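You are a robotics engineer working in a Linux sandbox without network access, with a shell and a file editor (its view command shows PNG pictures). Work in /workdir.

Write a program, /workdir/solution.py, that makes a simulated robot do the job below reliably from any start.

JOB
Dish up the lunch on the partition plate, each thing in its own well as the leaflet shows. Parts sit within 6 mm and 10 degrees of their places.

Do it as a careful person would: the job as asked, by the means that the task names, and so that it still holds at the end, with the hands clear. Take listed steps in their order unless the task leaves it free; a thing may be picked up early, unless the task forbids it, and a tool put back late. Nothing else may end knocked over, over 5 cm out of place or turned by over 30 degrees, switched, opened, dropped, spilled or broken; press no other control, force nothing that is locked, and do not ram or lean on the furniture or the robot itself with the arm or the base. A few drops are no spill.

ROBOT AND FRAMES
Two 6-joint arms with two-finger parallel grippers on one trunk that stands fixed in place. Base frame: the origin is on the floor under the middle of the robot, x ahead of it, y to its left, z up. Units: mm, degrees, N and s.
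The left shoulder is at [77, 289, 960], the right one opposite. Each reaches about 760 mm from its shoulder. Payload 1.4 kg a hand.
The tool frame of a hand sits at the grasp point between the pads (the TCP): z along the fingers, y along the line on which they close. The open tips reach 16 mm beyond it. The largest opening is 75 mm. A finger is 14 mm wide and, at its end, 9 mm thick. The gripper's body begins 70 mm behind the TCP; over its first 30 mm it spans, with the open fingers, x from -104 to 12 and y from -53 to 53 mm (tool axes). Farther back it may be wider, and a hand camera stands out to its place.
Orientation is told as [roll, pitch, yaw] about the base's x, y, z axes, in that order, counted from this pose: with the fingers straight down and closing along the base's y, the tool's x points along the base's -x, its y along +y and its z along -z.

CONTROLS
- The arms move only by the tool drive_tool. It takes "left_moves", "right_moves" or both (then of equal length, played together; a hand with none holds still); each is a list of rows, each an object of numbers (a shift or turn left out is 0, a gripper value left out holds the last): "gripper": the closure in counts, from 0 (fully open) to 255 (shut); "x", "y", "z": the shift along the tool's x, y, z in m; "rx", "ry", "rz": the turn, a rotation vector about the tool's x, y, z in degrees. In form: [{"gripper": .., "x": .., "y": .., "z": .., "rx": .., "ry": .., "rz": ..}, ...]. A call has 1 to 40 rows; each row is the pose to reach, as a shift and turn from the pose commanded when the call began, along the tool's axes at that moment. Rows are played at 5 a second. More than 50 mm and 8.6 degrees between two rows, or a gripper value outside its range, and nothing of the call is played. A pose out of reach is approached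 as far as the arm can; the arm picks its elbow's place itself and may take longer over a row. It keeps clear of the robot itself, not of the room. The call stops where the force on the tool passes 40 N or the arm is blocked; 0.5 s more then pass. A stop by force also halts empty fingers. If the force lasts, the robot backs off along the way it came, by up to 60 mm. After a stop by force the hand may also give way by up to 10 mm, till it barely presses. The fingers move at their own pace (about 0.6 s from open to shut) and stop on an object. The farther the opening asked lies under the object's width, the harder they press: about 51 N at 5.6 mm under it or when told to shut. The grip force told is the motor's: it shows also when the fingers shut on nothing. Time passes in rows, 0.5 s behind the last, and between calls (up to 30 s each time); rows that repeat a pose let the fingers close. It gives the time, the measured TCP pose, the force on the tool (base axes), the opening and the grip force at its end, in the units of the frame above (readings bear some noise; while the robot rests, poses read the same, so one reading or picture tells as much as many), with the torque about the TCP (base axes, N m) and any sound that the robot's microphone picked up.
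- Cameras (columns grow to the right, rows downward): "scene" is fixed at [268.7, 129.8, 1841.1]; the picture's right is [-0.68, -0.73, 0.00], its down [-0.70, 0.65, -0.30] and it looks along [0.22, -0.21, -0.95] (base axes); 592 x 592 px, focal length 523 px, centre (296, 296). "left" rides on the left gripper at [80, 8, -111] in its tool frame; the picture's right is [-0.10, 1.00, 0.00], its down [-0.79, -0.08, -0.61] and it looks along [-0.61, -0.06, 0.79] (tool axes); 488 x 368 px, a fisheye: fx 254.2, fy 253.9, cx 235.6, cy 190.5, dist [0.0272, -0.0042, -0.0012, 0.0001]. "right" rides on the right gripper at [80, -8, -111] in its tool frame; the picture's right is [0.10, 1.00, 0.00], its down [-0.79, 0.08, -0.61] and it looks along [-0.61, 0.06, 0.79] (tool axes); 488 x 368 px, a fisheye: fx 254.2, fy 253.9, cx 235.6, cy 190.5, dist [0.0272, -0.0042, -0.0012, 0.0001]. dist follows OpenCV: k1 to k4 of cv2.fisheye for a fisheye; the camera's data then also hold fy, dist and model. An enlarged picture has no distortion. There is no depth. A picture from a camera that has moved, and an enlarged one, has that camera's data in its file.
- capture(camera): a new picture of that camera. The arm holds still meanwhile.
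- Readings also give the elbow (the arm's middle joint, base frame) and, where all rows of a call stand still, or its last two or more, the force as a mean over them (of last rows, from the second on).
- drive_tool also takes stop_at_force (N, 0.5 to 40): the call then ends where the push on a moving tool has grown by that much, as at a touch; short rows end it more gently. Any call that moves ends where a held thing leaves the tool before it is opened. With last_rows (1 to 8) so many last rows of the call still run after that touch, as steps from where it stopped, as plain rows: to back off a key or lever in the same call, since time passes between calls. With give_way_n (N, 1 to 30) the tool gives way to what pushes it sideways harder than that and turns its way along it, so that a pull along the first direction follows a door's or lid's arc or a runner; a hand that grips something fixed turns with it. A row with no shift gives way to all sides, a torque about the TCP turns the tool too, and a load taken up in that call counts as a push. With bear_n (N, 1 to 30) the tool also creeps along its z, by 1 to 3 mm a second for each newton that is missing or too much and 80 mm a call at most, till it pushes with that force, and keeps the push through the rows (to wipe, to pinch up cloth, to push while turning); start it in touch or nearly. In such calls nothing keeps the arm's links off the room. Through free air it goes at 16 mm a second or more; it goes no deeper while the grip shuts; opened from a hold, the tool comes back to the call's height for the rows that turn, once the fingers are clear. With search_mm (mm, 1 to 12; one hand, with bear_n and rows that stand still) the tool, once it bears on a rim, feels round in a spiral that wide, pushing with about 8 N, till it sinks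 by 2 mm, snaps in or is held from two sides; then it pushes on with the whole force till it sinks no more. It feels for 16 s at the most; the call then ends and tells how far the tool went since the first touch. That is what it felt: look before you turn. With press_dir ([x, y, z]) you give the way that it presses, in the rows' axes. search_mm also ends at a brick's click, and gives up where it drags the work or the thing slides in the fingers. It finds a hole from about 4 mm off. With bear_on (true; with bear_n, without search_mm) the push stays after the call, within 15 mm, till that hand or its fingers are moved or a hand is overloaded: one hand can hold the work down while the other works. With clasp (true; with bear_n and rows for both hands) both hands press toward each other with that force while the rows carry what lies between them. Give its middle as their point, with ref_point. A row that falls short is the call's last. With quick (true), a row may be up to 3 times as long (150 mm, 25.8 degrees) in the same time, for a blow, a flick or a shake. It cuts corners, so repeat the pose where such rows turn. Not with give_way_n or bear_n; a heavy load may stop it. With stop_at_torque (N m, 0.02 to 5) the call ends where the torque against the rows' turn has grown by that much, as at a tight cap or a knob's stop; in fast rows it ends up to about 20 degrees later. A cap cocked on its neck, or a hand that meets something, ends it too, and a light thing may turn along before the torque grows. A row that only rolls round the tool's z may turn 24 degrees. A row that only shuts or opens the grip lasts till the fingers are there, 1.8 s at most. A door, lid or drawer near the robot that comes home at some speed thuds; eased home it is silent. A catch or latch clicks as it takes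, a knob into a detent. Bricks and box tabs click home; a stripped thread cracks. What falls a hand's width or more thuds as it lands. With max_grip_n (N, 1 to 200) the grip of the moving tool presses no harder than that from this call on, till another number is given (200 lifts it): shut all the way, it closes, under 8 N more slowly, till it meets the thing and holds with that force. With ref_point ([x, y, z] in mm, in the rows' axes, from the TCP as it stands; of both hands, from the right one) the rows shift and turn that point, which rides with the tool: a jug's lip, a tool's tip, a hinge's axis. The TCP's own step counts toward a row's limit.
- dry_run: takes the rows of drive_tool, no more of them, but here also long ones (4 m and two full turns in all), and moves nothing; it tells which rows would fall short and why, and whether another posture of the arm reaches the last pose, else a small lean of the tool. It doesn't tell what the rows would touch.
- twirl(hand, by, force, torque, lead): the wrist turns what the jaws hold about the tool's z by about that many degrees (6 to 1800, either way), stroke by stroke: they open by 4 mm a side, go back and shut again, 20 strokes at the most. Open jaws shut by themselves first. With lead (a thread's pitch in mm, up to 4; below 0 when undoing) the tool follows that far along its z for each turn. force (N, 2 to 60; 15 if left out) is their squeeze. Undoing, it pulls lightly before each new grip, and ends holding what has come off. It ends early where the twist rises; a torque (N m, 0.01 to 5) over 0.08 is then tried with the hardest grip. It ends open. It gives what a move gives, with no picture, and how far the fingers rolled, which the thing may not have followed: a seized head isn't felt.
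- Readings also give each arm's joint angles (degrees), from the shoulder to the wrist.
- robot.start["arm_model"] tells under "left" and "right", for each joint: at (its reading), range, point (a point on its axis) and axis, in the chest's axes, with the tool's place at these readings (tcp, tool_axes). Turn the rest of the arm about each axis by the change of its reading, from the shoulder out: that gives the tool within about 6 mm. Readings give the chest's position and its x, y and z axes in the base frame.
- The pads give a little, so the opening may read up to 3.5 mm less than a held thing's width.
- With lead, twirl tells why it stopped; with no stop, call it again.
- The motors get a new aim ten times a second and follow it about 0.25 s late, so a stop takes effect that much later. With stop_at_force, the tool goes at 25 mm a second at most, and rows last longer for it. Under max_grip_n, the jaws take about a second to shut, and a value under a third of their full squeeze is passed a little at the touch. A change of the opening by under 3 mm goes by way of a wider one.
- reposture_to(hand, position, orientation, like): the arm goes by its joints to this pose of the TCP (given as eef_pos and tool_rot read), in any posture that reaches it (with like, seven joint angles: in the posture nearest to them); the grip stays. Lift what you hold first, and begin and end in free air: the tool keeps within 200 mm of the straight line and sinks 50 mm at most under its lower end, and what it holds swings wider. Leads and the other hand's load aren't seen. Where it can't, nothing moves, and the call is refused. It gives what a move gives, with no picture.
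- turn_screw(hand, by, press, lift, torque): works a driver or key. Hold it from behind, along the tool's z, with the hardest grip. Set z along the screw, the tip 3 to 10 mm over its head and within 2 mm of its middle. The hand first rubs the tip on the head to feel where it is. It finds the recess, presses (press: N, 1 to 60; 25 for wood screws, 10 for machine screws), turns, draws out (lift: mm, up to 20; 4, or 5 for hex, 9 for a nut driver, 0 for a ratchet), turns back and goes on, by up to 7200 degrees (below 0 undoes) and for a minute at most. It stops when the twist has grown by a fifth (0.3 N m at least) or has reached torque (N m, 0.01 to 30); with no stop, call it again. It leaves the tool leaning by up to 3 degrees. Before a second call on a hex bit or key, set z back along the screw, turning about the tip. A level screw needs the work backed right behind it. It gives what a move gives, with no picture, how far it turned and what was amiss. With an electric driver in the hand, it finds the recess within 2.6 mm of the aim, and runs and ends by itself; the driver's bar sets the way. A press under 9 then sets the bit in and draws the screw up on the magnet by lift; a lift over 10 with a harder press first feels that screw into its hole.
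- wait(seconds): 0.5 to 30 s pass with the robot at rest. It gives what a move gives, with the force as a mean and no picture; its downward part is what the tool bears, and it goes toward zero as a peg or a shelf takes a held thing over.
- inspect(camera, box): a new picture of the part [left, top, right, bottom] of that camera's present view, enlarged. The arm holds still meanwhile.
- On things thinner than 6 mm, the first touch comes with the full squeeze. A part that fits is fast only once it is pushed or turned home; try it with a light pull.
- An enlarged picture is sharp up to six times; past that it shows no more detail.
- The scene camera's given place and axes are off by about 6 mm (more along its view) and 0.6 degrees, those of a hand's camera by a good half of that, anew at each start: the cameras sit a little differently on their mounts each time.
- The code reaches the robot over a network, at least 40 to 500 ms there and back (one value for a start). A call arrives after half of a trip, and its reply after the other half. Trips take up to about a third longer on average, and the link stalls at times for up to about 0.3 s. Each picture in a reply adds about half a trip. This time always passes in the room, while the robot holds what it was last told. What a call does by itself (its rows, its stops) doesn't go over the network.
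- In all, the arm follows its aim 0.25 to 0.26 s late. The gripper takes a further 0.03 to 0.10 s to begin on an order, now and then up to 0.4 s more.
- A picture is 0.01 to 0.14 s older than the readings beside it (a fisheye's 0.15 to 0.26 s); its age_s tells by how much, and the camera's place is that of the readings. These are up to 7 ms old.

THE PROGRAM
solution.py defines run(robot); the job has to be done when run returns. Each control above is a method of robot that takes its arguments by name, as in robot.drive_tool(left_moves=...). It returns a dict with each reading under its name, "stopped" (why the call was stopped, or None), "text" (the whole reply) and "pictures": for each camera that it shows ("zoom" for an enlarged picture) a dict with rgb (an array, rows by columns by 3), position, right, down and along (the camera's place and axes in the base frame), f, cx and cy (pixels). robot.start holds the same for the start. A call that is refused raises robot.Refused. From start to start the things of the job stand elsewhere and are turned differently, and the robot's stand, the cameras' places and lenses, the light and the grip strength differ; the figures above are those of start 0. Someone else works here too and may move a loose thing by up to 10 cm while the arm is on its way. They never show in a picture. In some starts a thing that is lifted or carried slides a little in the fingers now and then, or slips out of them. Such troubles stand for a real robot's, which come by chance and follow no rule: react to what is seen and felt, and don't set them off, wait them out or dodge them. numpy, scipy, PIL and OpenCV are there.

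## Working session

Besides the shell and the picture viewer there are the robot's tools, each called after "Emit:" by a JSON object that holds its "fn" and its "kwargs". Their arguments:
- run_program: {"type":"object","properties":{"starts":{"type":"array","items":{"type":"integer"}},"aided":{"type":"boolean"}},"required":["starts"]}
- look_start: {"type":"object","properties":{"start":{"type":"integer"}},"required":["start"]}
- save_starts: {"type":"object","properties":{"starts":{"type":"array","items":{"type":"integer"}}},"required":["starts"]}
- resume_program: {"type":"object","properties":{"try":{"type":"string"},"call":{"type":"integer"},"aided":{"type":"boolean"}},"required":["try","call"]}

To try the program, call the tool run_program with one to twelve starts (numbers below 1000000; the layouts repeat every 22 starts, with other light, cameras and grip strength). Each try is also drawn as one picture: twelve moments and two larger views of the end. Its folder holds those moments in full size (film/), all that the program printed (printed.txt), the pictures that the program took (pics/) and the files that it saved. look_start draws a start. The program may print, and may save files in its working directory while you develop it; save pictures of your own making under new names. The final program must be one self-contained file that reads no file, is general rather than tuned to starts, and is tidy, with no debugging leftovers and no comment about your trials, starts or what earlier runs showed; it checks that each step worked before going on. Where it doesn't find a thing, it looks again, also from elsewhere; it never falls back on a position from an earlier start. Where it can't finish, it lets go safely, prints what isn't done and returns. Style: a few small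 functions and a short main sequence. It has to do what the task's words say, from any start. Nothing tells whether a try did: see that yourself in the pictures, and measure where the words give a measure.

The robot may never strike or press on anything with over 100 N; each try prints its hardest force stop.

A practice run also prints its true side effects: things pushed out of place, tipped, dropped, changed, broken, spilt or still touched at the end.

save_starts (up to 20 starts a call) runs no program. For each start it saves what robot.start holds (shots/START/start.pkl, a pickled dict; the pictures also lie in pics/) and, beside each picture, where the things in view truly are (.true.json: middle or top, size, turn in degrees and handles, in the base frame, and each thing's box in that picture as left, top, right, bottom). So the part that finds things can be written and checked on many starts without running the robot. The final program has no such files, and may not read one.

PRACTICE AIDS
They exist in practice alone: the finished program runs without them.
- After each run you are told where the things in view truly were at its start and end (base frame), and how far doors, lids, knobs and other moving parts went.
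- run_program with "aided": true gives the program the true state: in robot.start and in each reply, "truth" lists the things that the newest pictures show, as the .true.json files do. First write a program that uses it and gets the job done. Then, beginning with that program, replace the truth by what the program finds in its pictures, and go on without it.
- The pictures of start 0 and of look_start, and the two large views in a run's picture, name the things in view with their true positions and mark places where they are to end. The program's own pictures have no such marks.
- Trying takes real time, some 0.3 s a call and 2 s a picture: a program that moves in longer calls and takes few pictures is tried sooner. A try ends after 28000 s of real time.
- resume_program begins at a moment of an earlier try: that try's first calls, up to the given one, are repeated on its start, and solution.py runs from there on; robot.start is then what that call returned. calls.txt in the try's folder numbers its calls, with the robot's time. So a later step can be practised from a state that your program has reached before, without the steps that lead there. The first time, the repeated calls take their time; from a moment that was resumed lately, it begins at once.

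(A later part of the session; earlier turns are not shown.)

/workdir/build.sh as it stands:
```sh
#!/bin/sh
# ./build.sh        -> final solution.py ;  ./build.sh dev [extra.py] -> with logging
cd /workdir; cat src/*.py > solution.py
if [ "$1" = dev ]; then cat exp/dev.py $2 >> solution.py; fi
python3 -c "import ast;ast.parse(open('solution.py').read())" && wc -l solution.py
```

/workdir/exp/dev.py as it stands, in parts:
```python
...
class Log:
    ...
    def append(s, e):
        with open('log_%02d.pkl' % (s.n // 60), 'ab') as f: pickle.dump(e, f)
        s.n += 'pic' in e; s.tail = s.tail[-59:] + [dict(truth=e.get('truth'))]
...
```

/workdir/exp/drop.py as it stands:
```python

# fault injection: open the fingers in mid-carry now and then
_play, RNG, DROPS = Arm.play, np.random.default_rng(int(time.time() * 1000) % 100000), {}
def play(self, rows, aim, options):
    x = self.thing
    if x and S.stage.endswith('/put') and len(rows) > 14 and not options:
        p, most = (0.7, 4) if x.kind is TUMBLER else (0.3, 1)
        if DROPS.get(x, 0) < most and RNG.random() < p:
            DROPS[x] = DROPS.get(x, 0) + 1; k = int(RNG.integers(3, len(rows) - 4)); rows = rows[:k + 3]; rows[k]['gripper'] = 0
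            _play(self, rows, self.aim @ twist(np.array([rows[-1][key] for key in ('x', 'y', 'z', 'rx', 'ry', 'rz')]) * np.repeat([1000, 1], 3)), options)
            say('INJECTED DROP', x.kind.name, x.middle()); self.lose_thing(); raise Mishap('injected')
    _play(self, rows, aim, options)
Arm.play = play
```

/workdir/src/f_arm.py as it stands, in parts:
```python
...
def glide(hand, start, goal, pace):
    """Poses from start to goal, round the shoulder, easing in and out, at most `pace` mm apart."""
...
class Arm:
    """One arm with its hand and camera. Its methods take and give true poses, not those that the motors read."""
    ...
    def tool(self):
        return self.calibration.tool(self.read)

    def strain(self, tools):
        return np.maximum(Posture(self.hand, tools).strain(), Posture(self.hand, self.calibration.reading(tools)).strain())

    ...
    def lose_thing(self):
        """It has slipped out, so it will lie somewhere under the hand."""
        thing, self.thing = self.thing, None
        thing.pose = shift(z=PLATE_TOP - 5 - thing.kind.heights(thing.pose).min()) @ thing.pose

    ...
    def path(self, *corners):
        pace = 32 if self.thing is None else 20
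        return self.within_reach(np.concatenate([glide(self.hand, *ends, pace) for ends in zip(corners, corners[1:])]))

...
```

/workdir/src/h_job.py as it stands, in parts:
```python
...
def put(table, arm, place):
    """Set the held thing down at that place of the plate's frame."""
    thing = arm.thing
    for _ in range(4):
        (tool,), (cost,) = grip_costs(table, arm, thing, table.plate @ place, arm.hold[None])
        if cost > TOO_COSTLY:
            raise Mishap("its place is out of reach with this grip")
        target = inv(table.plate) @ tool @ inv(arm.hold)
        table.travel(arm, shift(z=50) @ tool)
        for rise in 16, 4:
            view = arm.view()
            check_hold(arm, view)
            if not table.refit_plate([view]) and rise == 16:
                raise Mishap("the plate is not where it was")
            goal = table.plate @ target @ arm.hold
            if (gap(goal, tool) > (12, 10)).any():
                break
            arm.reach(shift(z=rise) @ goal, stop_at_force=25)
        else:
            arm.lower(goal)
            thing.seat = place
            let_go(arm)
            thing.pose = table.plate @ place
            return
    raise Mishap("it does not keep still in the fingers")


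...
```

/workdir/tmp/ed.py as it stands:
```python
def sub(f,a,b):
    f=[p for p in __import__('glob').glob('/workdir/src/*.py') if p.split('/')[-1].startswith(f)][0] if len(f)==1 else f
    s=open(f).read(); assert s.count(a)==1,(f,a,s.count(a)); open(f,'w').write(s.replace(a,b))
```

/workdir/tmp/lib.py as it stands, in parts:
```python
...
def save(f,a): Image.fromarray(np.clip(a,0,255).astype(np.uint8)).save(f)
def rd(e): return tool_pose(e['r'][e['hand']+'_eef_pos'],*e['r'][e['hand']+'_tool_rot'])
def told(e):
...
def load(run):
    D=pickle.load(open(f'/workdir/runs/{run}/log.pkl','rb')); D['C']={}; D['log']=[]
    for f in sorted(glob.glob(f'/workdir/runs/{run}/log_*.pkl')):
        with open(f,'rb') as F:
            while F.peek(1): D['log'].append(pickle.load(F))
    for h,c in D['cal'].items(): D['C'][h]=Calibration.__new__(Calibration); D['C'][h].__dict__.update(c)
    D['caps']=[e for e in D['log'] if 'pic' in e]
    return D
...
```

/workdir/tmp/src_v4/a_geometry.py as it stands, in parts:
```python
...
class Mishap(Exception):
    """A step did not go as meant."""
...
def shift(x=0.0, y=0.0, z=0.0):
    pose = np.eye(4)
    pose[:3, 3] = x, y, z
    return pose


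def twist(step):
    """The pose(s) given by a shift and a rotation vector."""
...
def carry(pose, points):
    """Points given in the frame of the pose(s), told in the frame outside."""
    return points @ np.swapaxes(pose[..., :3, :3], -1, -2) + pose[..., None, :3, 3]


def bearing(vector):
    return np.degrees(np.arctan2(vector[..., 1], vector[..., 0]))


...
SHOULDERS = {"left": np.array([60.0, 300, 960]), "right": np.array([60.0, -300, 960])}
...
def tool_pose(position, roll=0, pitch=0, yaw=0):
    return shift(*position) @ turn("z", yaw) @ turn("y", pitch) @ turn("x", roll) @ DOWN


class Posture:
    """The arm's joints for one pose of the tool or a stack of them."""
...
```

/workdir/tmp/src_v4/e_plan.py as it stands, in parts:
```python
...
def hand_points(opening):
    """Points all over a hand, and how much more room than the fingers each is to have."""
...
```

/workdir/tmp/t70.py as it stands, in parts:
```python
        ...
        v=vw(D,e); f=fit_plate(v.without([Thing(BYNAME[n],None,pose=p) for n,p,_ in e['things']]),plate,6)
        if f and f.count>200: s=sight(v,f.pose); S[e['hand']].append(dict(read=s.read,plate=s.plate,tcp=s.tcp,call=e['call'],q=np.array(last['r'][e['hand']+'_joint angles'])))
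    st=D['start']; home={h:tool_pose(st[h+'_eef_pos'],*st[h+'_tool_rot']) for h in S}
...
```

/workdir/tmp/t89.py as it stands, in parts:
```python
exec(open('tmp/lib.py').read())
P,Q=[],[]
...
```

```bash
cd /workdir; export OMP_NUM_THREADS=1; cat > tmp/t90.py <<'EOF'
exec(open('tmp/lib.py').read())
for run in sys.argv[1:]:
    try: D=load(run.split('/')[-1])
    except Exception as e: print(run,'no log'); continue
    for e in D['log']:
        if 'pic' in e: continue
        h=[k for k in e['kw'] if 'moves' in k][0][:-6]; r=e['r']
        if 'out of reach' in r['text']:
            T=tool_pose(r[h+'_eef_pos'],*r[h+'_tool_rot']); P=Posture(h,T)
            l=[l for l in r['text'].split('\n') if 'out of reach' in l][0]
            print(run[-12:],e['call'],e['stage'],h,r[h+'_eef_pos'],r[h+'_tool_rot'],'J',r[h+'_joint angles'][:6],'st %.0f pitch %.0f sway %.0f roll %.0f strain %.2f'%(P.stretch,P.pitch,P.sway,P.roll,P.strain()),l[l.find('(row'):][:110])
EOF
python3 tmp/t90.py runs/017_* runs/018_* runs/019_* | cut -c1-330
```

```text
s/017_start5 143 /locate left [162.3, -216.6, 959.2] [1.8, -27.0, -82.5] J [79.1, 45.7, 0.0, 46.9, 60.4, 90.2] st 495 pitch 60 sway 0 roll -3 strain 0.69 (row 23: the arm would meet the other arm; short by 2.0 mm and 5.0 degrees)
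s/017_start5 148 /locate left [163.1, -216.4, 961.2] [2.1, -26.7, -83.2] J [79.1, 46.3, 0.0, 45.3, 61.6, 90.2] st 497 pitch 62 sway 0 roll -4 strain 0.75 (row 23: the arm would meet the other arm; short by 2.0 mm and 5.0 degrees)
s/017_start5 153 /locate left [163.2, -217.0, 961.1] [1.6, -26.9, -82.7] J [79.0, 46.4, 0.0, 45.3, 61.5, 89.9] st 497 pitch 61 sway -0 roll -3 strain 0.74 (row 23: the arm would meet the other arm; short by 3.0 mm and 5.0 degrees)
s/017_start5 158 /locate left [163.0, -217.4, 960.5] [1.5, -26.9, -82.0] J [79.0, 46.4, 0.0, 45.4, 61.3, 90.1] st 497 pitch 61 sway 0 roll -3 strain 0.74 (row 23: the arm would meet the other arm; short by 3.0 mm and 6.0 degrees)
s/017_start5 164 /locate left [161.2, -217.7, 961.4] [1.6, -27.1, -82.3] J [79.2, 46.0, 0.0, 46.0, 60.9, 90.2] st 496 pitch 61 sway 0 roll -3 strain 0.73 (row 23: the arm would meet the other arm; short by 3.0 mm and 6.0 degrees)
s/017_start5 169 /locate left [163.0, -216.2, 961.3] [2.0, -26.9, -83.5] J [79.0, 45.9, 0.0, 46.0, 61.0, 90.0] st 496 pitch 61 sway -0 roll -4 strain 0.72 (row 23: the arm would meet the other arm; short by 2.0 mm and 4.0 degrees)
s/017_start5 174 /locate left [163.5, -216.0, 960.5] [2.5, -26.8, -83.9] J [79.1, 45.9, 0.0, 46.2, 61.0, 90.4] st 496 pitch 61 sway 0 roll -4 strain 0.71 (row 23: the arm would meet the other arm; short by 2.0 mm and 4.0 degrees)
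s/017_start5 179 /locate left [163.1, -217.0, 960.6] [2.0, -27.1, -83.0] J [79.1, 46.0, 0.0, 46.1, 60.8, 90.2] st 495 pitch 61 sway 0 roll -3 strain 0.71 (row 23: the arm would meet the other arm; short by 3.0 mm and 5.0 degrees)
s/017_start5 324 /locate left [162.0, -217.4, 959.9] [2.1, -27.0, -83.4] J [79.2, 46.0, 0.0, 46.3, 60.7, 90.2] st 496 pitch 61 sway 0 roll -4 strain 0.71 (row 23: the arm would meet the other arm; short by 3.0 mm and 5.0 degrees)
s/017_start5 329 /locate left [162.7, -216.5, 961.3] [2.3, -26.8, -83.8] J [79.2, 46.1, 0.0, 45.7, 61.3, 90.3] st 496 pitch 61 sway 0 roll -4 strain 0.73 (row 23: the arm would meet the other arm; short by 2.0 mm and 4.0 degrees)
s/017_start5 334 /locate left [162.8, -216.8, 961.0] [2.3, -26.9, -83.8] J [79.2, 46.1, 0.0, 45.8, 61.2, 90.2] st 496 pitch 61 sway 0 roll -4 strain 0.73 (row 23: the arm would meet the other arm; short by 2.0 mm and 4.0 degrees)
s/017_start5 339 /locate left [161.7, -216.1, 961.0] [2.2, -27.2, -83.7] J [79.2, 45.2, 0.0, 47.5, 60.0, 90.1] st 494 pitch 60 sway 0 roll -4 strain 0.67 (row 23: the arm would meet the other arm; short by 2.0 mm and 4.0 degrees)
s/017_start5 344 /locate left [163.4, -216.1, 960.8] [2.6, -26.9, -84.0] J [79.2, 45.8, 0.0, 46.3, 60.9, 90.4] st 495 pitch 61 sway 0 roll -4 strain 0.71 (row 23: the arm would meet the other arm; short by 2.0 mm and 4.0 degrees)
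s/017_start5 349 /locate left [162.4, -217.9, 960.4] [2.1, -26.7, -83.3] J [79.2, 46.8, 0.0, 44.7, 61.8, 90.2] st 498 pitch 62 sway 0 roll -4 strain 0.77 (row 23: the arm would meet the other arm; short by 2.0 mm and 5.0 degrees)
s/017_start5 354 /locate left [162.7, -215.7, 961.8] [2.4, -27.2, -84.2] J [79.1, 45.2, 0.0, 47.3, 60.3, 90.1] st 494 pitch 60 sway 0 roll -5 strain 0.67 (row 23: the arm would meet the other arm; short by 2.0 mm and 3.0 degrees)
s/017_start5 359 /locate left [162.4, -217.0, 960.4] [2.1, -26.9, -83.3] J [79.2, 46.1, 0.0, 45.9, 61.0, 90.2] st 496 pitch 61 sway 0 roll -4 strain 0.72 (row 23: the arm would meet the other arm; short by 2.0 mm and 5.0 degrees)
s/017_start5 364 /locate left [162.4, -217.0, 961.2] [2.5, -26.9, -83.5] J [79.3, 46.0, 0.0, 45.8, 61.1, 90.6] st 496 pitch 61 sway 1 roll -4 strain 0.73 (row 23: the arm would meet the other arm; short by 3.0 mm and 4.0 degrees)
s/017_start5 471 /locate/sweep right [562.9, 22.9, 893.9] [-1.4, -36.0, 1.8] J [36.4, 68.8, 0.0, 20.7, 60.4, 110.8] st 515 pitch 60 sway -21 roll -29 strain 1.26 (row 9: the arm can't take that pose from this posture; short by 28.0 mm and 0.0 degrees)
s/017_start5 475 /locate/sweep right [499.9, 34.5, 909.9] [-1.2, -26.7, 1.1] J [39.8, 66.4, 0.0, 18.5, 74.4, 107.3] st 516 pitch 74 sway -17 roll -36 strain 1.27 (row 6: the arm can't take that pose from this posture; short by 11.0 mm and 2.0 degrees)
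s/017_start5 478 /locate/sweep right [420.8, 48.6, 913.4] [-1.2, -13.2, 1.0] J [43.9, 65.2, 0.0, 18.3, 87.6, 99.9] st 516 pitch 87 sway -10 roll -42 strain 2.55 (row 6: joint 4 at its end (1 is at the shoulder); short by 18.0 mm and 1.0 degrees)
s/017_start5 481 /locate/sweep right [312.4, 79.6, 931.0] [0.5, -0.5, 0.5] J [52.1, 53.7, 0.0, 37.4, 88.2, 90.1] st 505 pitch 88 sway -0 roll -52 strain 2.62 (row 7: joint 4 at its end (1 is at the shoulder); short by 10.0 mm and 1.0 degrees)
s/017_start5 486 /locate/sweep left [348.4, 645.8, 905.7] [-1.6, 2.2, -0.3] J [-46.0, 57.0, 0.0, 37.6, 88.1, 90.5] st 505 pitch 88 sway 0 roll -46 strain 2.62 (row 9: joint 4 at its end (1 is at the shoulder); short by 29.0 mm and 0.0 degrees)
s/017_start5 488 /locate/sweep left [408.2, 639.2, 921.4] [-0.6, -9.3, 0.0] J [-43.1, 61.1, 0.0, 24.5, 87.9, 83.2] st 514 pitch 88 sway -7 roll -43 strain 2.61 (row 10: joint 4 at its end (1 is at the shoulder); short by 31.0 mm and 1.0 degrees)
s/017_start5 490 /locate/sweep left [519.7, 652.8, 906.7] [0.0, -33.1, 0.1] J [-41.0, 68.6, 0.0, 16.7, 68.5, 69.1] st 516 pitch 68 sway -21 roll -36 strain 1.28 (row 12: the arm can't take that pose from this posture; short by 21.0 mm and 2.0 degrees)
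s/017_start5 546 /locate/sweep right [567.4, 23.5, 896.4] [0.0, -36.4, 0.7] J [36.0, 70.9, 0.0, 16.0, 62.1, 110.0] st 516 pitch 62 sway -20 roll -30 strain 1.28 (row 9: the arm can't take that pose from this posture; short by 23.0 mm and 0.0 degrees)
s/017_start5 548 /locate/sweep right [492.8, 31.1, 904.8] [-1.5, -24.5, 1.0] J [39.7, 65.8, 0.0, 20.3, 75.2, 106.2] st 515 pitch 75 sway -16 roll -36 strain 1.26 (row 6: the arm can't take that pose from this posture; short by 20.0 mm and 3.0 degrees)
s/017_start5 551 /locate/sweep right [420.1, 45.9, 917.7] [-0.8, -12.8, 0.9] J [43.6, 63.9, 0.0, 19.8, 87.4, 99.2] st 515 pitch 87 sway -9 roll -42 strain 2.50 (row 6: joint 4 at its end (1 is at the shoulder); short by 17.0 mm and 1.0 degrees)
s/017_start5 555 /locate/sweep right [311.0, 75.8, 928.9] [0.3, 0.4, 0.2] J [51.7, 52.9, 0.0, 39.4, 87.7, 89.5] st 503 pitch 88 sway 0 roll -52 strain 2.56 (row 7: joint 4 at its end (1 is at the shoulder); short by 7.0 mm and 1.0 degrees)
s/017_start5 560 /locate/sweep left [350.8, 642.8, 929.6] [0.3, 0.0, 0.2] J [-45.6, 53.3, 0.0, 38.5, 88.0, 90.2] st 504 pitch 88 sway 0 roll -45 strain 2.59 (row 9: joint 4 at its end (1 is at the shoulder); short by 11.0 mm and 0.0 degrees)
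s/017_start5 562 /locate/sweep left [409.2, 637.3, 929.4] [0.2, -10.0, 0.0] J [-42.8, 58.7, 0.0, 27.2, 86.5, 83.4] st 513 pitch 87 sway -7 roll -42 strain 2.46 (row 9: joint 4 at its end (1 is at the shoulder); short by 9.0 mm and 0.0 degrees)
s/017_start5 564 /locate/sweep left [530.0, 648.2, 906.9] [0.2, -34.1, 0.1] J [-40.1, 69.5, 0.0, 15.2, 67.8, 69.0] st 516 pitch 67 sway -21 roll -35 strain 1.28 (row 12: the arm can't take that pose from this posture; short by 11.0 mm and 1.0 degrees)
s/017_start5 1116 /pick/aim left [224.1, -262.8, 820.8] [0.1, -40.8, -119.8] J [68.0, 62.0, 0.0, 51.7, 38.2, 59.1] st 488 pitch 38 sway -31 roll -44 strain 0.51 (row 16: the arm would meet the robot's body; short by 9.0 mm and 0.0 degrees)
s/017_start5 1131 /pick/aim left [220.3, -263.8, 826.6] [0.3, -41.5, -120.4] J [68.2, 61.1, 0.0, 52.3, 37.9, 58.7] st 487 pitch 38 sway -31 roll -44 strain 0.47 (row 16: the arm would meet the robot's body; short by 16.0 mm and 0.0 degrees)
s/017_start5 1135 /pick left [219.9, -264.2, 822.0] [0.4, -41.5, -120.5] J [68.3, 61.3, 0.0, 53.0, 36.9, 58.7] st 486 pitch 37 sway -31 roll -44 strain 0.45 (row 2: the arm would meet the robot's body; short by 6.0 mm and 0.0 degrees)
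s/017_start5 1136 /pick left [220.1, -264.2, 821.2] [0.4, -41.5, -120.5] J [68.3, 61.4, 0.0, 53.0, 36.9, 58.7] st 486 pitch 37 sway -31 roll -44 strain 0.45 (row 1: the arm would meet the robot's body; short by 4.0 mm and 0.0 degrees)
s/017_start5 1137 /pick left [220.1, -264.2, 821.2] [0.4, -41.5, -120.5] J [68.3, 61.4, 0.0, 53.0, 36.9, 58.7] st 486 pitch 37 sway -31 roll -44 strain 0.45 (row 1: the arm would meet the robot's body; short by 4.0 mm and 0.0 degrees)
s/017_start5 1138 /pick left [220.1, -264.1, 821.1] [0.3, -41.4, -120.5] J [68.3, 61.4, 0.0, 53.0, 36.9, 58.7] st 487 pitch 37 sway -31 roll -44 strain 0.46 (row 2: the arm would meet the robot's body; short by 8.0 mm and 0.0 degrees)
s/017_start5 1139 /pick left [220.1, -264.1, 821.1] [0.3, -41.4, -120.4] J [68.3, 61.4, 0.0, 53.0, 36.9, 58.7] st 486 pitch 37 sway -31 roll -44 strain 0.46 (row 2: the arm would meet the robot's body; short by 7.0 mm and 0.0 degrees)
s/017_start5 1166 /locate/sweep right [564.1, 21.9, 896.4] [-1.3, -36.1, 1.5] J [36.3, 69.7, 0.0, 18.3, 61.8, 110.8] st 516 pitch 62 sway -21 roll -30 strain 1.28 (row 9: the arm can't take that pose from this posture; short by 28.0 mm and 0.0 degrees)
s/017_start5 1168 /locate/sweep right [499.0, 35.1, 904.6] [-1.2, -26.0, 1.3] J [39.8, 66.8, 0.0, 18.9, 74.2, 106.8] st 516 pitch 74 sway -17 roll -36 strain 1.27 (row 6: the arm can't take that pose from this posture; short by 10.0 mm and 2.0 degrees)
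s/017_start5 1171 /locate/sweep right [421.3, 47.9, 918.5] [-0.7, -13.5, 0.5] J [43.8, 64.0, 0.0, 19.5, 87.1, 99.8] st 516 pitch 87 sway -10 roll -43 strain 2.49 (row 6: joint 4 at its end (1 is at the shoulder); short by 19.0 mm and 1.0 degrees)
s/017_start5 1175 /locate/sweep right [311.7, 76.7, 927.5] [0.3, -0.1, 0.6] J [51.9, 53.0, 0.0, 39.6, 87.2, 89.9] st 503 pitch 87 sway 0 roll -51 strain 2.50 (row 7: joint 4 at its end (1 is at the shoulder); short by 8.0 mm and 1.0 degrees)
s/017_start5 1180 /locate/sweep left [346.3, 646.2, 929.2] [0.3, 0.1, 0.2] J [-46.3, 53.1, 0.0, 39.1, 87.7, 90.3] st 504 pitch 88 sway 0 roll -46 strain 2.56 (row 9: joint 4 at its end (1 is at the shoulder); short by 32.0 mm and 0.0 degrees)
s/017_start5 1182 /locate/sweep left [407.7, 641.6, 927.9] [0.2, -9.9, 0.0] J [-43.3, 60.7, 0.0, 23.8, 88.2, 83.3] st 514 pitch 88 sway -7 roll -43 strain 2.60 (row 10: joint 4 at its end (1 is at the shoulder); short by 29.0 mm and 1.0 degrees)
s/017_start5 1184 /locate/sweep left [522.1, 650.3, 909.2] [0.3, -33.2, -0.1] J [-40.6, 67.7, 0.0, 18.0, 67.8, 69.4] st 516 pitch 68 sway -21 roll -36 strain 1.28 (row 12: the arm can't take that pose from this posture; short by 22.0 mm and 2.0 degrees)
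s/017_start5 1231 /pick/aim left [224.8, -266.9, 819.1] [0.4, -41.5, -119.9] J [67.9, 62.6, 0.0, 51.1, 37.3, 58.8] st 489 pitch 37 sway -31 roll -44 strain 0.53 (row 14: the arm would meet the robot's body; short by 11.0 mm and 0.0 degrees)
s/017_start5 1235 /pick left [224.6, -266.3, 815.5] [0.3, -41.4, -120.0] J [68.0, 62.9, 0.0, 51.3, 37.1, 58.8] st 489 pitch 37 sway -31 roll -44 strain 0.52 (row 2: the arm would meet the robot's body; short by 9.0 mm and 0.0 degrees)
s/017_start5 1236 /pick left [224.6, -266.3, 815.4] [0.3, -41.4, -120.0] J [68.0, 62.9, 0.0, 51.3, 37.1, 58.8] st 489 pitch 37 sway -31 roll -44 strain 0.52 (row 2: the arm would meet the robot's body; short by 11.0 mm and 0.0 degrees)
s/017_start5 1237 /pick left [224.6, -266.3, 815.4] [0.3, -41.4, -120.0] J [68.0, 62.9, 0.0, 51.3, 37.1, 58.8] st 489 pitch 37 sway -31 roll -44 strain 0.52 (row 1: the arm would meet the robot's body; short by 3.0 mm and 0.0 degrees)
s/017_start5 1238 /pick left [224.5, -266.2, 815.3] [0.3, -41.3, -120.0] J [68.0, 62.9, 0.0, 51.3, 37.1, 58.8] st 489 pitch 37 sway -31 roll -44 strain 0.53 (row 2: the arm would meet the robot's body; short by 11.0 mm and 0.0 degrees)
s/017_start5 1239 /pick left [224.5, -266.2, 815.3] [0.3, -41.3, -120.0] J [68.0, 62.9, 0.0, 51.3, 37.1, 58.8] st 489 pitch 37 sway -31 roll -44 strain 0.53 (row 2: the arm would meet the robot's body; short by 9.0 mm and 0.0 degrees)
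s/017_start5 1266 /locate/sweep right [562.5, 26.6, 899.0] [-0.4, -36.4, 0.9] J [36.7, 70.3, 0.0, 16.4, 62.7, 110.6] st 516 pitch 62 sway -21 roll -30 strain 1.28 (row 9: the arm can't take that pose from this posture; short by 28.0 mm and 0.0 degrees)
s/017_start5 1269 /locate/sweep right [492.7, 37.4, 910.1] [-1.1, -25.7, 1.3] J [40.4, 66.0, 0.0, 19.0, 75.2, 106.8] st 516 pitch 75 sway -17 roll -36 strain 1.30 (row 6: the arm can't take that pose from this posture; short by 23.0 mm and 3.0 degrees)
s/017_start5 1271 /locate/sweep right [419.5, 49.3, 918.0] [-0.6, -13.0, 0.6] J [43.9, 65.3, 0.0, 17.0, 88.6, 99.3] st 516 pitch 90 sway -9 roll -43 strain 2.75 (row 6: joint 4 at its end (1 is at the shoulder); short by 18.0 mm and 1.0 degrees)
s/017_start5 1273 /locate/sweep right [311.4, 75.4, 928.0] [-0.3, 0.1, 0.5] J [51.9, 53.5, 0.0, 38.5, 88.2, 90.1] st 504 pitch 88 sway -0 roll -51 strain 2.62 (row 7: joint 4 at its end (1 is at the shoulder); short by 11.0 mm and 1.0 degrees)
s/017_start5 1278 /locate/sweep left [346.5, 648.1, 925.0] [-0.1, 0.0, 0.1] J [-46.5, 53.9, 0.0, 38.4, 87.8, 89.9] st 504 pitch 88 sway -0 roll -46 strain 2.56 (row 9: joint 4 at its end (1 is at the shoulder); short by 30.0 mm and 0.0 degrees)
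s/017_start5 1280 /locate/sweep left [405.6, 642.0, 929.0] [0.2, -10.3, -0.1] J [-43.5, 58.8, 0.0, 27.2, 86.4, 83.1] st 512 pitch 86 sway -7 roll -43 strain 2.41 (row 10: joint 4 at its end (1 is at the shoulder); short by 31.0 mm and 1.0 degrees)
s/017_start5 1282 /locate/sweep left [516.3, 650.6, 909.5] [-0.2, -32.6, 0.3] J [-41.0, 65.8, 0.0, 21.4, 67.0, 69.3] st 515 pitch 67 sway -21 roll -36 strain 1.26 (row 11: the arm can't take that pose from this posture; short by 26.0 mm and 3.0 degrees)
s/017_start5 1337 /locate/sweep right [546.8, -37.4, 892.2] [-2.5, -35.7, -28.0] J [34.3, 67.1, 0.0, 22.6, 74.4, 122.5] st 515 pitch 74 sway -32 roll -58 strain 1.24 (row 8: the arm can't take that pose from this posture; short by 14.0 mm and 0.0 degrees)
s/017_start5 1341 /locate/sweep right [489.2, -8.1, 910.2] [-2.3, -26.3, -28.4] J [38.0, 65.9, 0.0, 18.4, 86.7, 114.9] st 516 pitch 87 sway -25 roll -65 strain 2.47 (row 7: joint 4 at its end (1 is at the shoulder); short by 22.0 mm and 1.0 degrees)
s/017_start5 1345 /locate/sweep right [403.5, 35.8, 925.3] [-0.2, -9.4, -29.4] J [42.5, 55.4, 0.0, 34.4, 87.4, 98.9] st 508 pitch 87 sway -9 roll -72 strain 2.53 (row 7: joint 4 at its end (1 is at the shoulder); short by 6.0 mm and 1.0 degrees)
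s/017_start5 1350 /locate/sweep left [281.1, 654.2, 928.7] [-0.2, 3.6, 29.0] J [-54.8, 49.4, 0.0, 46.5, 87.4, 91.4] st 495 pitch 87 sway 1 roll -26 strain 2.53 (row 21: joint 4 at its end (1 is at the shoulder); short by 12.0 mm and 1.0 degrees)
s/017_start5 1352 /locate/sweep left [315.7, 646.5, 930.3] [-0.2, 0.8, 29.5] J [-51.4, 51.4, 0.0, 42.0, 87.4, 90.1] st 501 pitch 87 sway 0 roll -22 strain 2.54 (row 8: joint 4 at its end (1 is at the shoulder); short by 8.0 mm and 0.0 degrees)
s/017_start5 1354 /locate/sweep left [380.8, 653.1, 929.1] [-0.5, -7.9, 30.0] J [-47.2, 60.2, 0.0, 24.5, 87.8, 87.2] st 514 pitch 88 sway -3 roll -17 strain 2.59 (row 10: joint 4 at its end (1 is at the shoulder); short by 8.0 mm and 0.0 degrees)
s/017_start5 1357 /locate/sweep left [523.7, 684.4, 908.8] [-0.6, -34.0, 30.6] J [-40.8, 67.9, 0.0, 18.8, 59.8, 83.7] st 516 pitch 60 sway -6 roll -8 strain 1.28 (row 14: the arm can't take that pose from this posture; short by 23.0 mm and 2.0 degrees)
/019_start10 267 /put right [431.8, -41.6, 893.5] [-1.9, 17.3, -43.4] J [24.3, 58.2, 0.0, 42.5, 87.9, 74.8] st 500 pitch 88 sway 15 roll -66 strain 2.56 (row 35: joint 4 at its end (1 is at the shoulder); short by 4.0 mm and 3.0 degrees)
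s/019_start5 471 /pick left [224.9, -264.0, 795.4] [0.1, -41.3, -120.2] J [67.8, 64.2, 0.0, 53.4, 34.2, 58.5] st 486 pitch 34 sway -31 roll -44 strain 0.43 (row 1: the arm would meet the robot's body; short by 5.0 mm and 0.0 degrees)
s/019_start5 472 /pick left [224.9, -263.9, 795.3] [0.1, -41.3, -120.2] J [67.8, 64.2, 0.0, 53.4, 34.2, 58.5] st 485 pitch 34 sway -31 roll -44 strain 0.43 (row 1: the arm would meet the robot's body; short by 4.0 mm and 0.0 degrees)
```

```bash
cd /workdir; export OMP_NUM_THREADS=1; cat > tmp/t91.py <<'EOF'
exec(open('tmp/lib.py').read())
R=[]
for run in sys.argv[1:]:
    try: D=load(run.split('/')[-1])
    except Exception as e: continue
    for e in D['log']:
        if 'pic' in e: continue
        h=[k for k in e['kw'] if 'moves' in k][0][:-6]; r=e['r']
        J=r[h+'_joint angles']; a=J[0]*(1 if h=='left' else 1)
        T=tool_pose(r[h+'_eef_pos'],*r[h+'_tool_rot']); P=Posture(h,T); ac=-np.sign(SHOULDERS[h][1])*bearing(P.out)
        if ac>56 and 'out of reach' not in r['text']: R.append((round(ac),round(J[1]),h[0],run[-11:],e['stage'][:5]))
from collections import Counter
C={}
for a,b,h,run,st in R: C.setdefault(a,[]).append((b,h,run,st))
for a in sorted(C): print(a,len(C[a]),max(C[a]), Counter(x[3] for x in C[a]).most_common(3))
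EOF
python3 tmp/t91.py runs/015_* runs/017_* runs/018_* runs/019_* | cut -c1-200
```

```text
56 53 (66, 'l', '/017_start5', '/reco') [('/put', 20), ('/pick', 15), ('/put/', 8)]
57 58 (65, 'l', '/017_start5', '/reco') [('/pick', 28), ('/put', 14), ('/put/', 8)]
58 87 (64, 'r', '/015_start7', '/put') [('/put', 34), ('/pick', 31), ('/reco', 10)]
59 86 (64, 'r', '/015_start7', '/put/') [('/put', 42), ('/put/', 25), ('/pick', 13)]
60 71 (65, 'r', '015_start11', '/put/') [('/put', 42), ('/put/', 18), ('/pick', 6)]
61 48 (63, 'r', '015_start11', '/put/') [('/put', 21), ('/put/', 11), ('/loca', 9)]
62 61 (63, 'l', '/019_start5', '/pick') [('/pick', 24), ('/put', 20), ('/put/', 8)]
63 50 (61, 'l', '019_start10', '/pick') [('/put', 16), ('/pick', 15), ('/loca', 10)]
64 40 (65, 'l', '019_start10', '/pick') [('/pick', 17), ('/put', 12), ('/put/', 7)]
65 34 (69, 'l', '019_start10', '/pick') [('/pick', 16), ('/loca', 8), ('/put', 7)]
66 29 (64, 'l', '/015_start4', '/pick') [('/pick', 17), ('/put', 7), ('/put/', 3)]
67 4 (56, 'r', '/015_start9', '/pick') [('/pick', 2), ('/loca', 2)]
68 32 (64, 'l', '/019_start5', '/pick') [('/pick', 25), ('/reco', 5), ('/loca', 2)]
69 1 (40, 'r', '017_start13', '/loca') [('/loca', 1)]
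70 23 (71, 'l', '/015_start4', '/pick') [('/pick', 14), ('/loca', 7), ('/put', 1)]
71 10 (71, 'l', '/015_start4', '/pick') [('/loca', 6), ('/pick', 4)]
72 3 (37, 'r', '/019_start1', '/loca') [('/loca', 3)]
73 1 (37, 'l', '/019_start5', '/loca') [('/loca', 1)]
74 4 (46, 'r', '/017_start5', '/loca') [('/loca', 4)]
75 13 (41, 'l', '/017_start5', '/loca') [('/loca', 13)]
76 10 (41, 'l', '/017_start5', '/loca') [('/loca', 10)]
78 2 (40, 'l', '/017_start5', '/loca') [('/loca', 2)]
79 2 (37, 'l', '/017_start5', '/loca') [('/loca', 2)]
80 1 (29, 'r', '/017_start5', '/loca') [('/loca', 1)]
```

```bash
cd /workdir; python3 - <<'EOF'
import sys; sys.path.insert(0,'tmp')
from ed import sub
sub('f','''        self.thing = self.hold = None  # what it holds''','''        self.balked = []  # the poses that it could not get to
        self.thing = self.hold = None  # what it holds''')
sub('f','''        if reply["stopped"]:
            if self.thing and "left the tool" in reply["stopped"]:
                self.lose_thing()
            raise Mishap(reply["stopped"])
''','''        if self.thing and "left the tool" in (reply["stopped"] or ""):
            self.lose_thing()
        elif self.aim is not aim:
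            self.balked.append(aim)
        if reply["stopped"]:
            raise Mishap(reply["stopped"])
''')
sub('f','''            raise Mishap("something is in the way")''','''            self.balked.append(goal)
            raise Mishap("something is in the way")''')
sub('f','np.arange(0, 100, 2.0)','np.arange(0, 150, 2.0)')
sub('e','''    """What speaks against each of these poses of the tool: strain, leaning, and want of room."""''','''    """What speaks against each of these poses of the tool: strain, leaning, failed tries, and want of room."""''')
sub('e','''    points, room = hand_points(opening)
    points = carry(tools[in_reach], points)''','''    cost += sum(4 * np.exp(-np.sum(((tools - pose) / [0.7, 0.7, 0.7, 50]) ** 2, (-1, -2))) for pose in arm.balked)
    points, room = hand_points(opening)
    points = carry(tools[in_reach], points)''')
EOF
cat > tmp/t92.py <<'EOF'
exec(open('tmp/lib.py').read())
D=load('019_start10')
e=[e for e in D['log'] if e['call']==292][0]
a=Arm.__new__(Arm); a.hand='right'; a.calibration=D['C']['right']; a.thing=1
def T(c):
    r=[e for e in D['log'] if e['call']==c and 'r' in e][0]['r']; return a.calibration.tool(tool_pose(r['right_eef_pos'],*r['right_tool_rot']))
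s,g=T(265),T(290) if 0 else None
for c in (289,290,291):
    try: g=T(c); print(c,g[:3,3])
    except IndexError: pass
for h in (0,40,80,120):
  for m in (100,150):
    ends=[shift(z=max(810+h-p[2,3],0))@p for p in (s,g)]
    P=np.concatenate([glide('right',*x,20) for x in zip([s,*ends,g],[*ends,g])])
    inward,pulls=-Posture('right',P).out,np.arange(0,m,2.0)
    drawn = twist(np.multiply.outer(pulls, np.c_[inward, 0 * inward])) @ P
    k=(np.maximum(a.strain(drawn), 1) + pulls[:, None] / 1000).argmin(0); Q=drawn[k,np.arange(len(P))]
    print(h,m,'max pull',pulls[k].max(),'strain %.2f'%a.strain(Q).max())
EOF
OMP_NUM_THREADS=1 python3 tmp/t92.py
```

```text
289 [440.06 -45.96 880.  ]
290 [582.89 -73.04 880.21]
291 [584.16 -76.18 868.21]
0 100 max pull 98.0 strain 1.26
0 150 max pull 106.0 strain 1.00
40 100 max pull 98.0 strain 1.81
40 150 max pull 120.0 strain 1.00
80 100 max pull 98.0 strain 2.63
80 150 max pull 140.0 strain 1.00
120 100 max pull 98.0 strain 4.07
120 150 max pull 148.0 strain 1.90
```

```bash
cd /workdir; sed -i 's/np.arange(0, 150, 2.0)/np.arange(0, 200, 2.0)/' src/f_arm.py; ./build.sh dev exp/drop.py; export OMP_NUM_THREADS=1; timeout 500 python3 tmp/t76.py 60 2>&1 | tail -5 | cut -c1-200; df -h /workdir | tail -1; du -sh runs
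```

```text
1652 solution.py
served
/dev/vda        252G  7.9G   74G  10% /
5.8G	runs
```

Emit:
{"fn": "run_program", "kwargs": {"starts": [3,19,18,4,7,11], "aided": true}}

```text
start 3: the program ran to its end; ended at 1762 s after 705 calls; force stops 0; side effects: none; picture: runs/020_start3/film.png
truly, at the start (base frame, mm): partition plate middle [443.0, 76.0, 757.0], turned -90.0 degrees; dal cup middle [433.0, 457.0, 769.0], turned 39.0 degrees; rasam cup middle [279.0, 356.0, 766.0], turned 113.0 degrees; greens cup middle [663.0, 282.0, 759.0], turned -77.0 degrees; curd cup middle [442.0, 343.0, 769.0], turned 53.0 degrees; small tumbler middle [705.0, 242.0, 766.0], turned -79.0 degrees; rice bowl middle [564.0, 430.0, 771.0], turned -90.0 degrees; spice powder cup middle [335.0, -265.0, 763.0], turned -177.0 degrees; cashew cup middle [565.0, -369.0, 759.0], turned 47.0 degrees; vadai middle [274.0, -194.0, 756.0], turned 172.0 degrees; jaggery cake middle [531.0, -284.0, 758.0], turned 81.0 degrees; sesame ball middle [550.0, -150.0, 766.0], turned 118.0 degrees; vadai middle [442.0, -332.0, 759.0], turned -22.0 degrees; jaggery cake middle [443.0, -169.0, 758.0], turned -90.0 degrees; sesame ball middle [376.0, -169.0, 766.0], turned 114.0 degrees; blue-handled spoon middle [608.0, -235.0, 757.0], turned -90.0 degrees
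truly, at the end (base frame, mm): partition plate middle [452.0, 76.0, 757.0], turned -88.0 degrees; dal cup middle [545.0, 222.0, 773.0], turned -139.0 degrees; rasam cup middle [547.0, 153.0, 773.0], turned -153.0 degrees; greens cup middle [552.0, 78.0, 773.0], turned 170.0 degrees; curd cup middle [553.0, 6.0, 773.0], turned -5.0 degrees; small tumbler middle [555.0, -66.0, 791.0], turned -28.0 degrees; rice bowl middle [440.0, 75.0, 775.0], turned -83.0 degrees; spice powder cup middle [481.0, -57.0, 767.0], turned 26.0 degrees; cashew cup middle [404.0, -61.0, 767.0], turned 90.0 degrees; vadai middle [274.0, -194.0, 756.0], turned 172.0 degrees; jaggery cake middle [531.0, -284.0, 758.0], turned 81.0 degrees; sesame ball middle [550.0, -150.0, 766.0], turned 118.0 degrees; vadai middle [519.0, 105.0, 788.0], turned 14.0 degrees; jaggery cake middle [446.0, -176.0, 758.0], turned -91.0 degrees; sesame ball middle [376.0, -171.0, 766.0], turned 112.0 degrees; blue-handled spoon middle [608.0, -235.0, 757.0], turned -90.0 degrees

start 19: the program ran to its end; ended at 1943 s after 797 calls; force stops 0; side effects: none; picture: runs/020_start19/film.png
truly, at the start (base frame, mm): partition plate middle [390.0, 20.0, 757.0], turned -90.0 degrees; dal cup middle [326.0, 425.0, 769.0], turned 177.0 degrees; rasam cup middle [290.0, 280.0, 769.0], turned -90.0 degrees; greens cup middle [393.0, 287.0, 769.0], turned 25.0 degrees; curd cup middle [221.0, 380.0, 765.0], turned 118.0 degrees; small tumbler middle [659.0, 220.0, 765.0], turned 102.0 degrees; rice bowl middle [508.0, 366.0, 771.0], turned 173.0 degrees; spice powder cup middle [485.0, -230.0, 763.0], turned -90.0 degrees; cashew cup middle [458.0, -303.0, 763.0], turned 93.0 degrees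; vadai middle [246.0, -235.0, 759.0], turned -5.0 degrees; jaggery cake middle [496.0, -416.0, 756.0], turned -168.0 degrees; sesame ball middle [411.0, -437.0, 756.0], turned -95.0 degrees; vadai middle [258.0, -303.0, 759.0], turned -89.0 degrees; jaggery cake middle [390.0, -225.0, 758.0], turned -90.0 degrees; sesame ball middle [307.0, -210.0, 766.0], turned -94.0 degrees; blue-handled spoon middle [572.0, -373.0, 757.0], turned 95.0 degrees
truly, at the end (base frame, mm): partition plate middle [390.0, 20.0, 757.0], turned -90.0 degrees; dal cup middle [490.0, 164.0, 773.0], turned 135.0 degrees; rasam cup middle [490.0, 91.0, 773.0], turned 150.0 degrees; greens cup middle [490.0, 20.0, 773.0], turned -85.0 degrees; curd cup middle [488.0, -52.0, 773.0], turned 179.0 degrees; small tumbler middle [489.0, -125.0, 791.0], turned 91.0 degrees; rice bowl middle [376.0, 18.0, 775.0], turned 48.0 degrees; spice powder cup middle [415.0, -116.0, 767.0], turned 122.0 degrees; cashew cup middle [340.0, -115.0, 767.0], turned 114.0 degrees; vadai middle [414.0, 156.0, 763.0], turned 86.0 degrees; jaggery cake middle [339.0, 158.0, 778.0], turned -46.0 degrees; sesame ball middle [277.0, 155.0, 770.0], turned 54.0 degrees; vadai middle [416.0, 156.0, 782.0], turned -117.0 degrees; jaggery cake middle [339.0, 154.0, 762.0], turned -77.0 degrees; sesame ball middle [278.0, -115.0, 770.0], turned -14.0 degrees; blue-handled spoon middle [279.0, 17.0, 761.0], turned -91.0 degrees

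start 18: the program ran to its end; ended at 3427 s after 1252 calls; force stops 0; side effects: none; picture: runs/020_start18/film.png
truly, at the start (base frame, mm): partition plate middle [440.0, 120.0, 757.0], turned -90.0 degrees; dal cup middle [543.0, 363.0, 769.0], turned 51.0 degrees; rasam cup middle [384.0, 345.0, 769.0], turned -179.0 degrees; greens cup middle [660.0, 323.0, 759.0], turned 45.0 degrees; curd cup middle [422.0, 436.0, 769.0], turned 18.0 degrees; small tumbler middle [684.0, 212.0, 766.0], turned -92.0 degrees; rice bowl middle [560.0, 475.0, 771.0], turned -90.0 degrees; spice powder cup middle [516.0, -122.0, 763.0], turned 111.0 degrees; cashew cup middle [503.0, -229.0, 763.0], turned 92.0 degrees; vadai middle [332.0, -212.0, 759.0], turned -164.0 degrees; jaggery cake middle [301.0, -299.0, 758.0], turned -52.0 degrees; sesame ball middle [408.0, -236.0, 766.0], turned 144.0 degrees; vadai middle [539.0, -318.0, 757.0], turned 14.0 degrees; jaggery cake middle [440.0, -125.0, 758.0], turned -90.0 degrees; sesame ball middle [259.0, -102.0, 756.0], turned -29.0 degrees; blue-handled spoon middle [605.0, -190.0, 757.0], turned -90.0 degrees
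truly, at the end (base frame, mm): partition plate middle [440.0, 120.0, 757.0], turned -90.0 degrees; dal cup middle [538.0, 263.0, 773.0], turned -109.0 degrees; rasam cup middle [539.0, 191.0, 773.0], turned -49.0 degrees; greens cup middle [539.0, 121.0, 773.0], turned -23.0 degrees; curd cup middle [540.0, 47.0, 782.0], turned 48.0 degrees; small tumbler middle [425.0, 119.0, 780.0], turned 149.0 degrees; rice bowl middle [560.0, 475.0, 771.0], turned -90.0 degrees; spice powder cup middle [516.0, -122.0, 763.0], turned 111.0 degrees; cashew cup middle [503.0, -229.0, 763.0], turned 92.0 degrees; vadai middle [332.0, -212.0, 759.0], turned -164.0 degrees; jaggery cake middle [301.0, -299.0, 758.0], turned -52.0 degrees; sesame ball middle [408.0, -236.0, 766.0], turned 144.0 degrees; vadai middle [539.0, -318.0, 757.0], turned 14.0 degrees; jaggery cake middle [440.0, -125.0, 758.0], turned -90.0 degrees; sesame ball middle [259.0, -102.0, 756.0], turned -29.0 degrees; blue-handled spoon middle [605.0, -190.0, 757.0], turned -90.0 degrees

start 4: the program ran to its end; ended at 1190 s after 508 calls; force stops 0; side effects: none; picture: runs/020_start4/film.png
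truly, at the start (base frame, mm): partition plate middle [490.0, 70.0, 757.0], turned -90.0 degrees; dal cup middle [451.0, 413.0, 769.0], turned 56.0 degrees; rasam cup middle [323.0, 306.0, 766.0], turned 54.0 degrees; greens cup middle [551.0, 391.0, 769.0], turned -176.0 degrees; curd cup middle [325.0, 446.0, 766.0], turned -153.0 degrees; small tumbler middle [738.0, 203.0, 777.0], turned 74.0 degrees; rice bowl middle [675.0, 373.0, 771.0], turned -25.0 degrees; spice powder cup middle [591.0, -168.0, 763.0], turned -173.0 degrees; cashew cup middle [618.0, -354.0, 763.0], turned -167.0 degrees; vadai middle [324.0, -190.0, 756.0], turned 123.0 degrees; jaggery cake middle [408.0, -375.0, 754.0], turned -2.0 degrees; sesame ball middle [465.0, -242.0, 766.0], turned -90.0 degrees; vadai middle [490.0, -310.0, 759.0], turned -90.0 degrees; jaggery cake middle [490.0, -175.0, 758.0], turned -90.0 degrees; sesame ball middle [319.0, -262.0, 756.0], turned -152.0 degrees; blue-handled spoon middle [655.0, -240.0, 757.0], turned -90.0 degrees
truly, at the end (base frame, mm): partition plate middle [490.0, 70.0, 757.0], turned -90.0 degrees; dal cup middle [590.0, 214.0, 773.0], turned 46.0 degrees; rasam cup middle [589.0, 141.0, 773.0], turned -34.0 degrees; greens cup middle [590.0, 70.0, 773.0], turned 120.0 degrees; curd cup middle [590.0, -3.0, 773.0], turned 49.0 degrees; small tumbler middle [590.0, -74.0, 791.0], turned 21.0 degrees; rice bowl middle [479.0, 70.0, 775.0], turned -27.0 degrees; spice powder cup middle [516.0, -66.0, 767.0], turned 156.0 degrees; cashew cup middle [440.0, -64.0, 767.0], turned 171.0 degrees; vadai middle [324.0, -190.0, 756.0], turned 123.0 degrees; jaggery cake middle [408.0, -376.0, 754.0], turned -3.0 degrees; sesame ball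 middle [465.0, -242.0, 766.0], turned -90.0 degrees; vadai middle [492.0, -237.0, 772.0], turned -56.0 degrees; jaggery cake middle [490.0, -175.0, 758.0], turned -90.0 degrees; sesame ball middle [319.0, -262.0, 756.0], turned -152.0 degrees; blue-handled spoon middle [655.0, -240.0, 757.0], turned -90.0 degrees

start 7: the program ran to its end; ended at 3047 s after 1155 calls; force stops 0; side effects: none; picture: runs/020_start7/film.png
truly, at the start (base frame, mm): partition plate middle [390.0, 70.0, 757.0], turned -90.0 degrees; dal cup middle [542.0, 319.0, 769.0], turned -79.0 degrees; rasam cup middle [264.0, 338.0, 769.0], turned 85.0 degrees; greens cup middle [401.0, 313.0, 769.0], turned -39.0 degrees; curd cup middle [385.0, 439.0, 769.0], turned 154.0 degrees; small tumbler middle [567.0, 215.0, 787.0], turned 178.0 degrees; rice bowl middle [510.0, 425.0, 771.0], turned -90.0 degrees; spice powder cup middle [485.0, -180.0, 763.0], turned -90.0 degrees; cashew cup middle [397.0, -351.0, 763.0], turned -152.0 degrees; vadai middle [310.0, -220.0, 759.0], turned 112.0 degrees; jaggery cake middle [314.0, -323.0, 758.0], turned -78.0 degrees; sesame ball middle [210.0, -223.0, 756.0], turned -141.0 degrees; vadai middle [502.0, -374.0, 755.0], turned -175.0 degrees; jaggery cake middle [390.0, -175.0, 758.0], turned -90.0 degrees; sesame ball middle [465.0, -265.0, 766.0], turned -4.0 degrees; blue-handled spoon middle [555.0, -240.0, 757.0], turned -90.0 degrees
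truly, at the end (base frame, mm): partition plate middle [390.0, 70.0, 757.0], turned -90.0 degrees; dal cup middle [488.0, 215.0, 773.0], turned -9.0 degrees; rasam cup middle [489.0, 142.0, 773.0], turned 43.0 degrees; greens cup middle [490.0, 70.0, 773.0], turned -139.0 degrees; curd cup middle [535.0, 279.0, 775.0], turned 139.0 degrees; small tumbler middle [567.0, 215.0, 787.0], turned 178.0 degrees; rice bowl middle [510.0, 425.0, 771.0], turned -90.0 degrees; spice powder cup middle [485.0, -180.0, 763.0], turned -90.0 degrees; cashew cup middle [397.0, -351.0, 763.0], turned -152.0 degrees; vadai middle [310.0, -220.0, 759.0], turned 112.0 degrees; jaggery cake middle [314.0, -323.0, 758.0], turned -78.0 degrees; sesame ball middle [210.0, -223.0, 756.0], turned -141.0 degrees; vadai middle [502.0, -374.0, 755.0], turned -175.0 degrees; jaggery cake middle [390.0, -175.0, 758.0], turned -90.0 degrees; sesame ball middle [465.0, -265.0, 766.0], turned -4.0 degrees; blue-handled spoon middle [555.0, -240.0, 757.0], turned -90.0 degrees

start 11: the program ran to its end; ended at 1623 s after 694 calls; force stops 0; side effects: none; picture: runs/020_start11/film.png
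truly, at the start (base frame, mm): partition plate middle [390.0, 70.0, 757.0], turned -90.0 degrees; dal cup middle [400.0, 432.0, 769.0], turned 145.0 degrees; rasam cup middle [374.0, 308.0, 769.0], turned 3.0 degrees; greens cup middle [635.0, 184.0, 759.0], turned 35.0 degrees; curd cup middle [242.0, 438.0, 769.0], turned 84.0 degrees; small tumbler middle [540.0, 292.0, 787.0], turned 2.0 degrees; rice bowl middle [510.0, 425.0, 771.0], turned -90.0 degrees; spice powder cup middle [475.0, -191.0, 763.0], turned 112.0 degrees; cashew cup middle [485.0, -290.0, 763.0], turned -90.0 degrees; vadai middle [228.0, -205.0, 757.0], turned -136.0 degrees; jaggery cake middle [340.0, -363.0, 757.0], turned -137.0 degrees; sesame ball middle [568.0, -58.0, 766.0], turned 138.0 degrees; vadai middle [445.0, -373.0, 756.0], turned -54.0 degrees; jaggery cake middle [390.0, -175.0, 758.0], turned -90.0 degrees; sesame ball middle [259.0, -313.0, 766.0], turned 37.0 degrees; blue-handled spoon middle [557.0, -256.0, 757.0], turned -101.0 degrees
truly, at the end (base frame, mm): partition plate middle [393.0, 73.0, 757.0], turned -91.0 degrees; dal cup middle [495.0, 215.0, 773.0], turned 35.0 degrees; rasam cup middle [492.0, 144.0, 773.0], turned 172.0 degrees; greens cup middle [491.0, 69.0, 773.0], turned -36.0 degrees; curd cup middle [489.0, -1.0, 773.0], turned -91.0 degrees; small tumbler middle [488.0, -73.0, 791.0], turned -140.0 degrees; rice bowl middle [382.0, 73.0, 775.0], turned -86.0 degrees; spice powder cup middle [417.0, -62.0, 767.0], turned 35.0 degrees; cashew cup middle [339.0, -63.0, 767.0], turned 38.0 degrees; vadai middle [421.0, 207.0, 763.0], turned -149.0 degrees; jaggery cake middle [345.0, 209.0, 778.0], turned 111.0 degrees; sesame ball middle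 [284.0, 210.0, 770.0], turned -163.0 degrees; vadai middle [417.0, 206.0, 782.0], turned 64.0 degrees; jaggery cake middle [343.0, 206.0, 762.0], turned -104.0 degrees; sesame ball middle [278.0, -60.0, 770.0], turned -84.0 degrees; blue-handled spoon middle [283.0, 72.0, 761.0], turned -92.0 degrees
```

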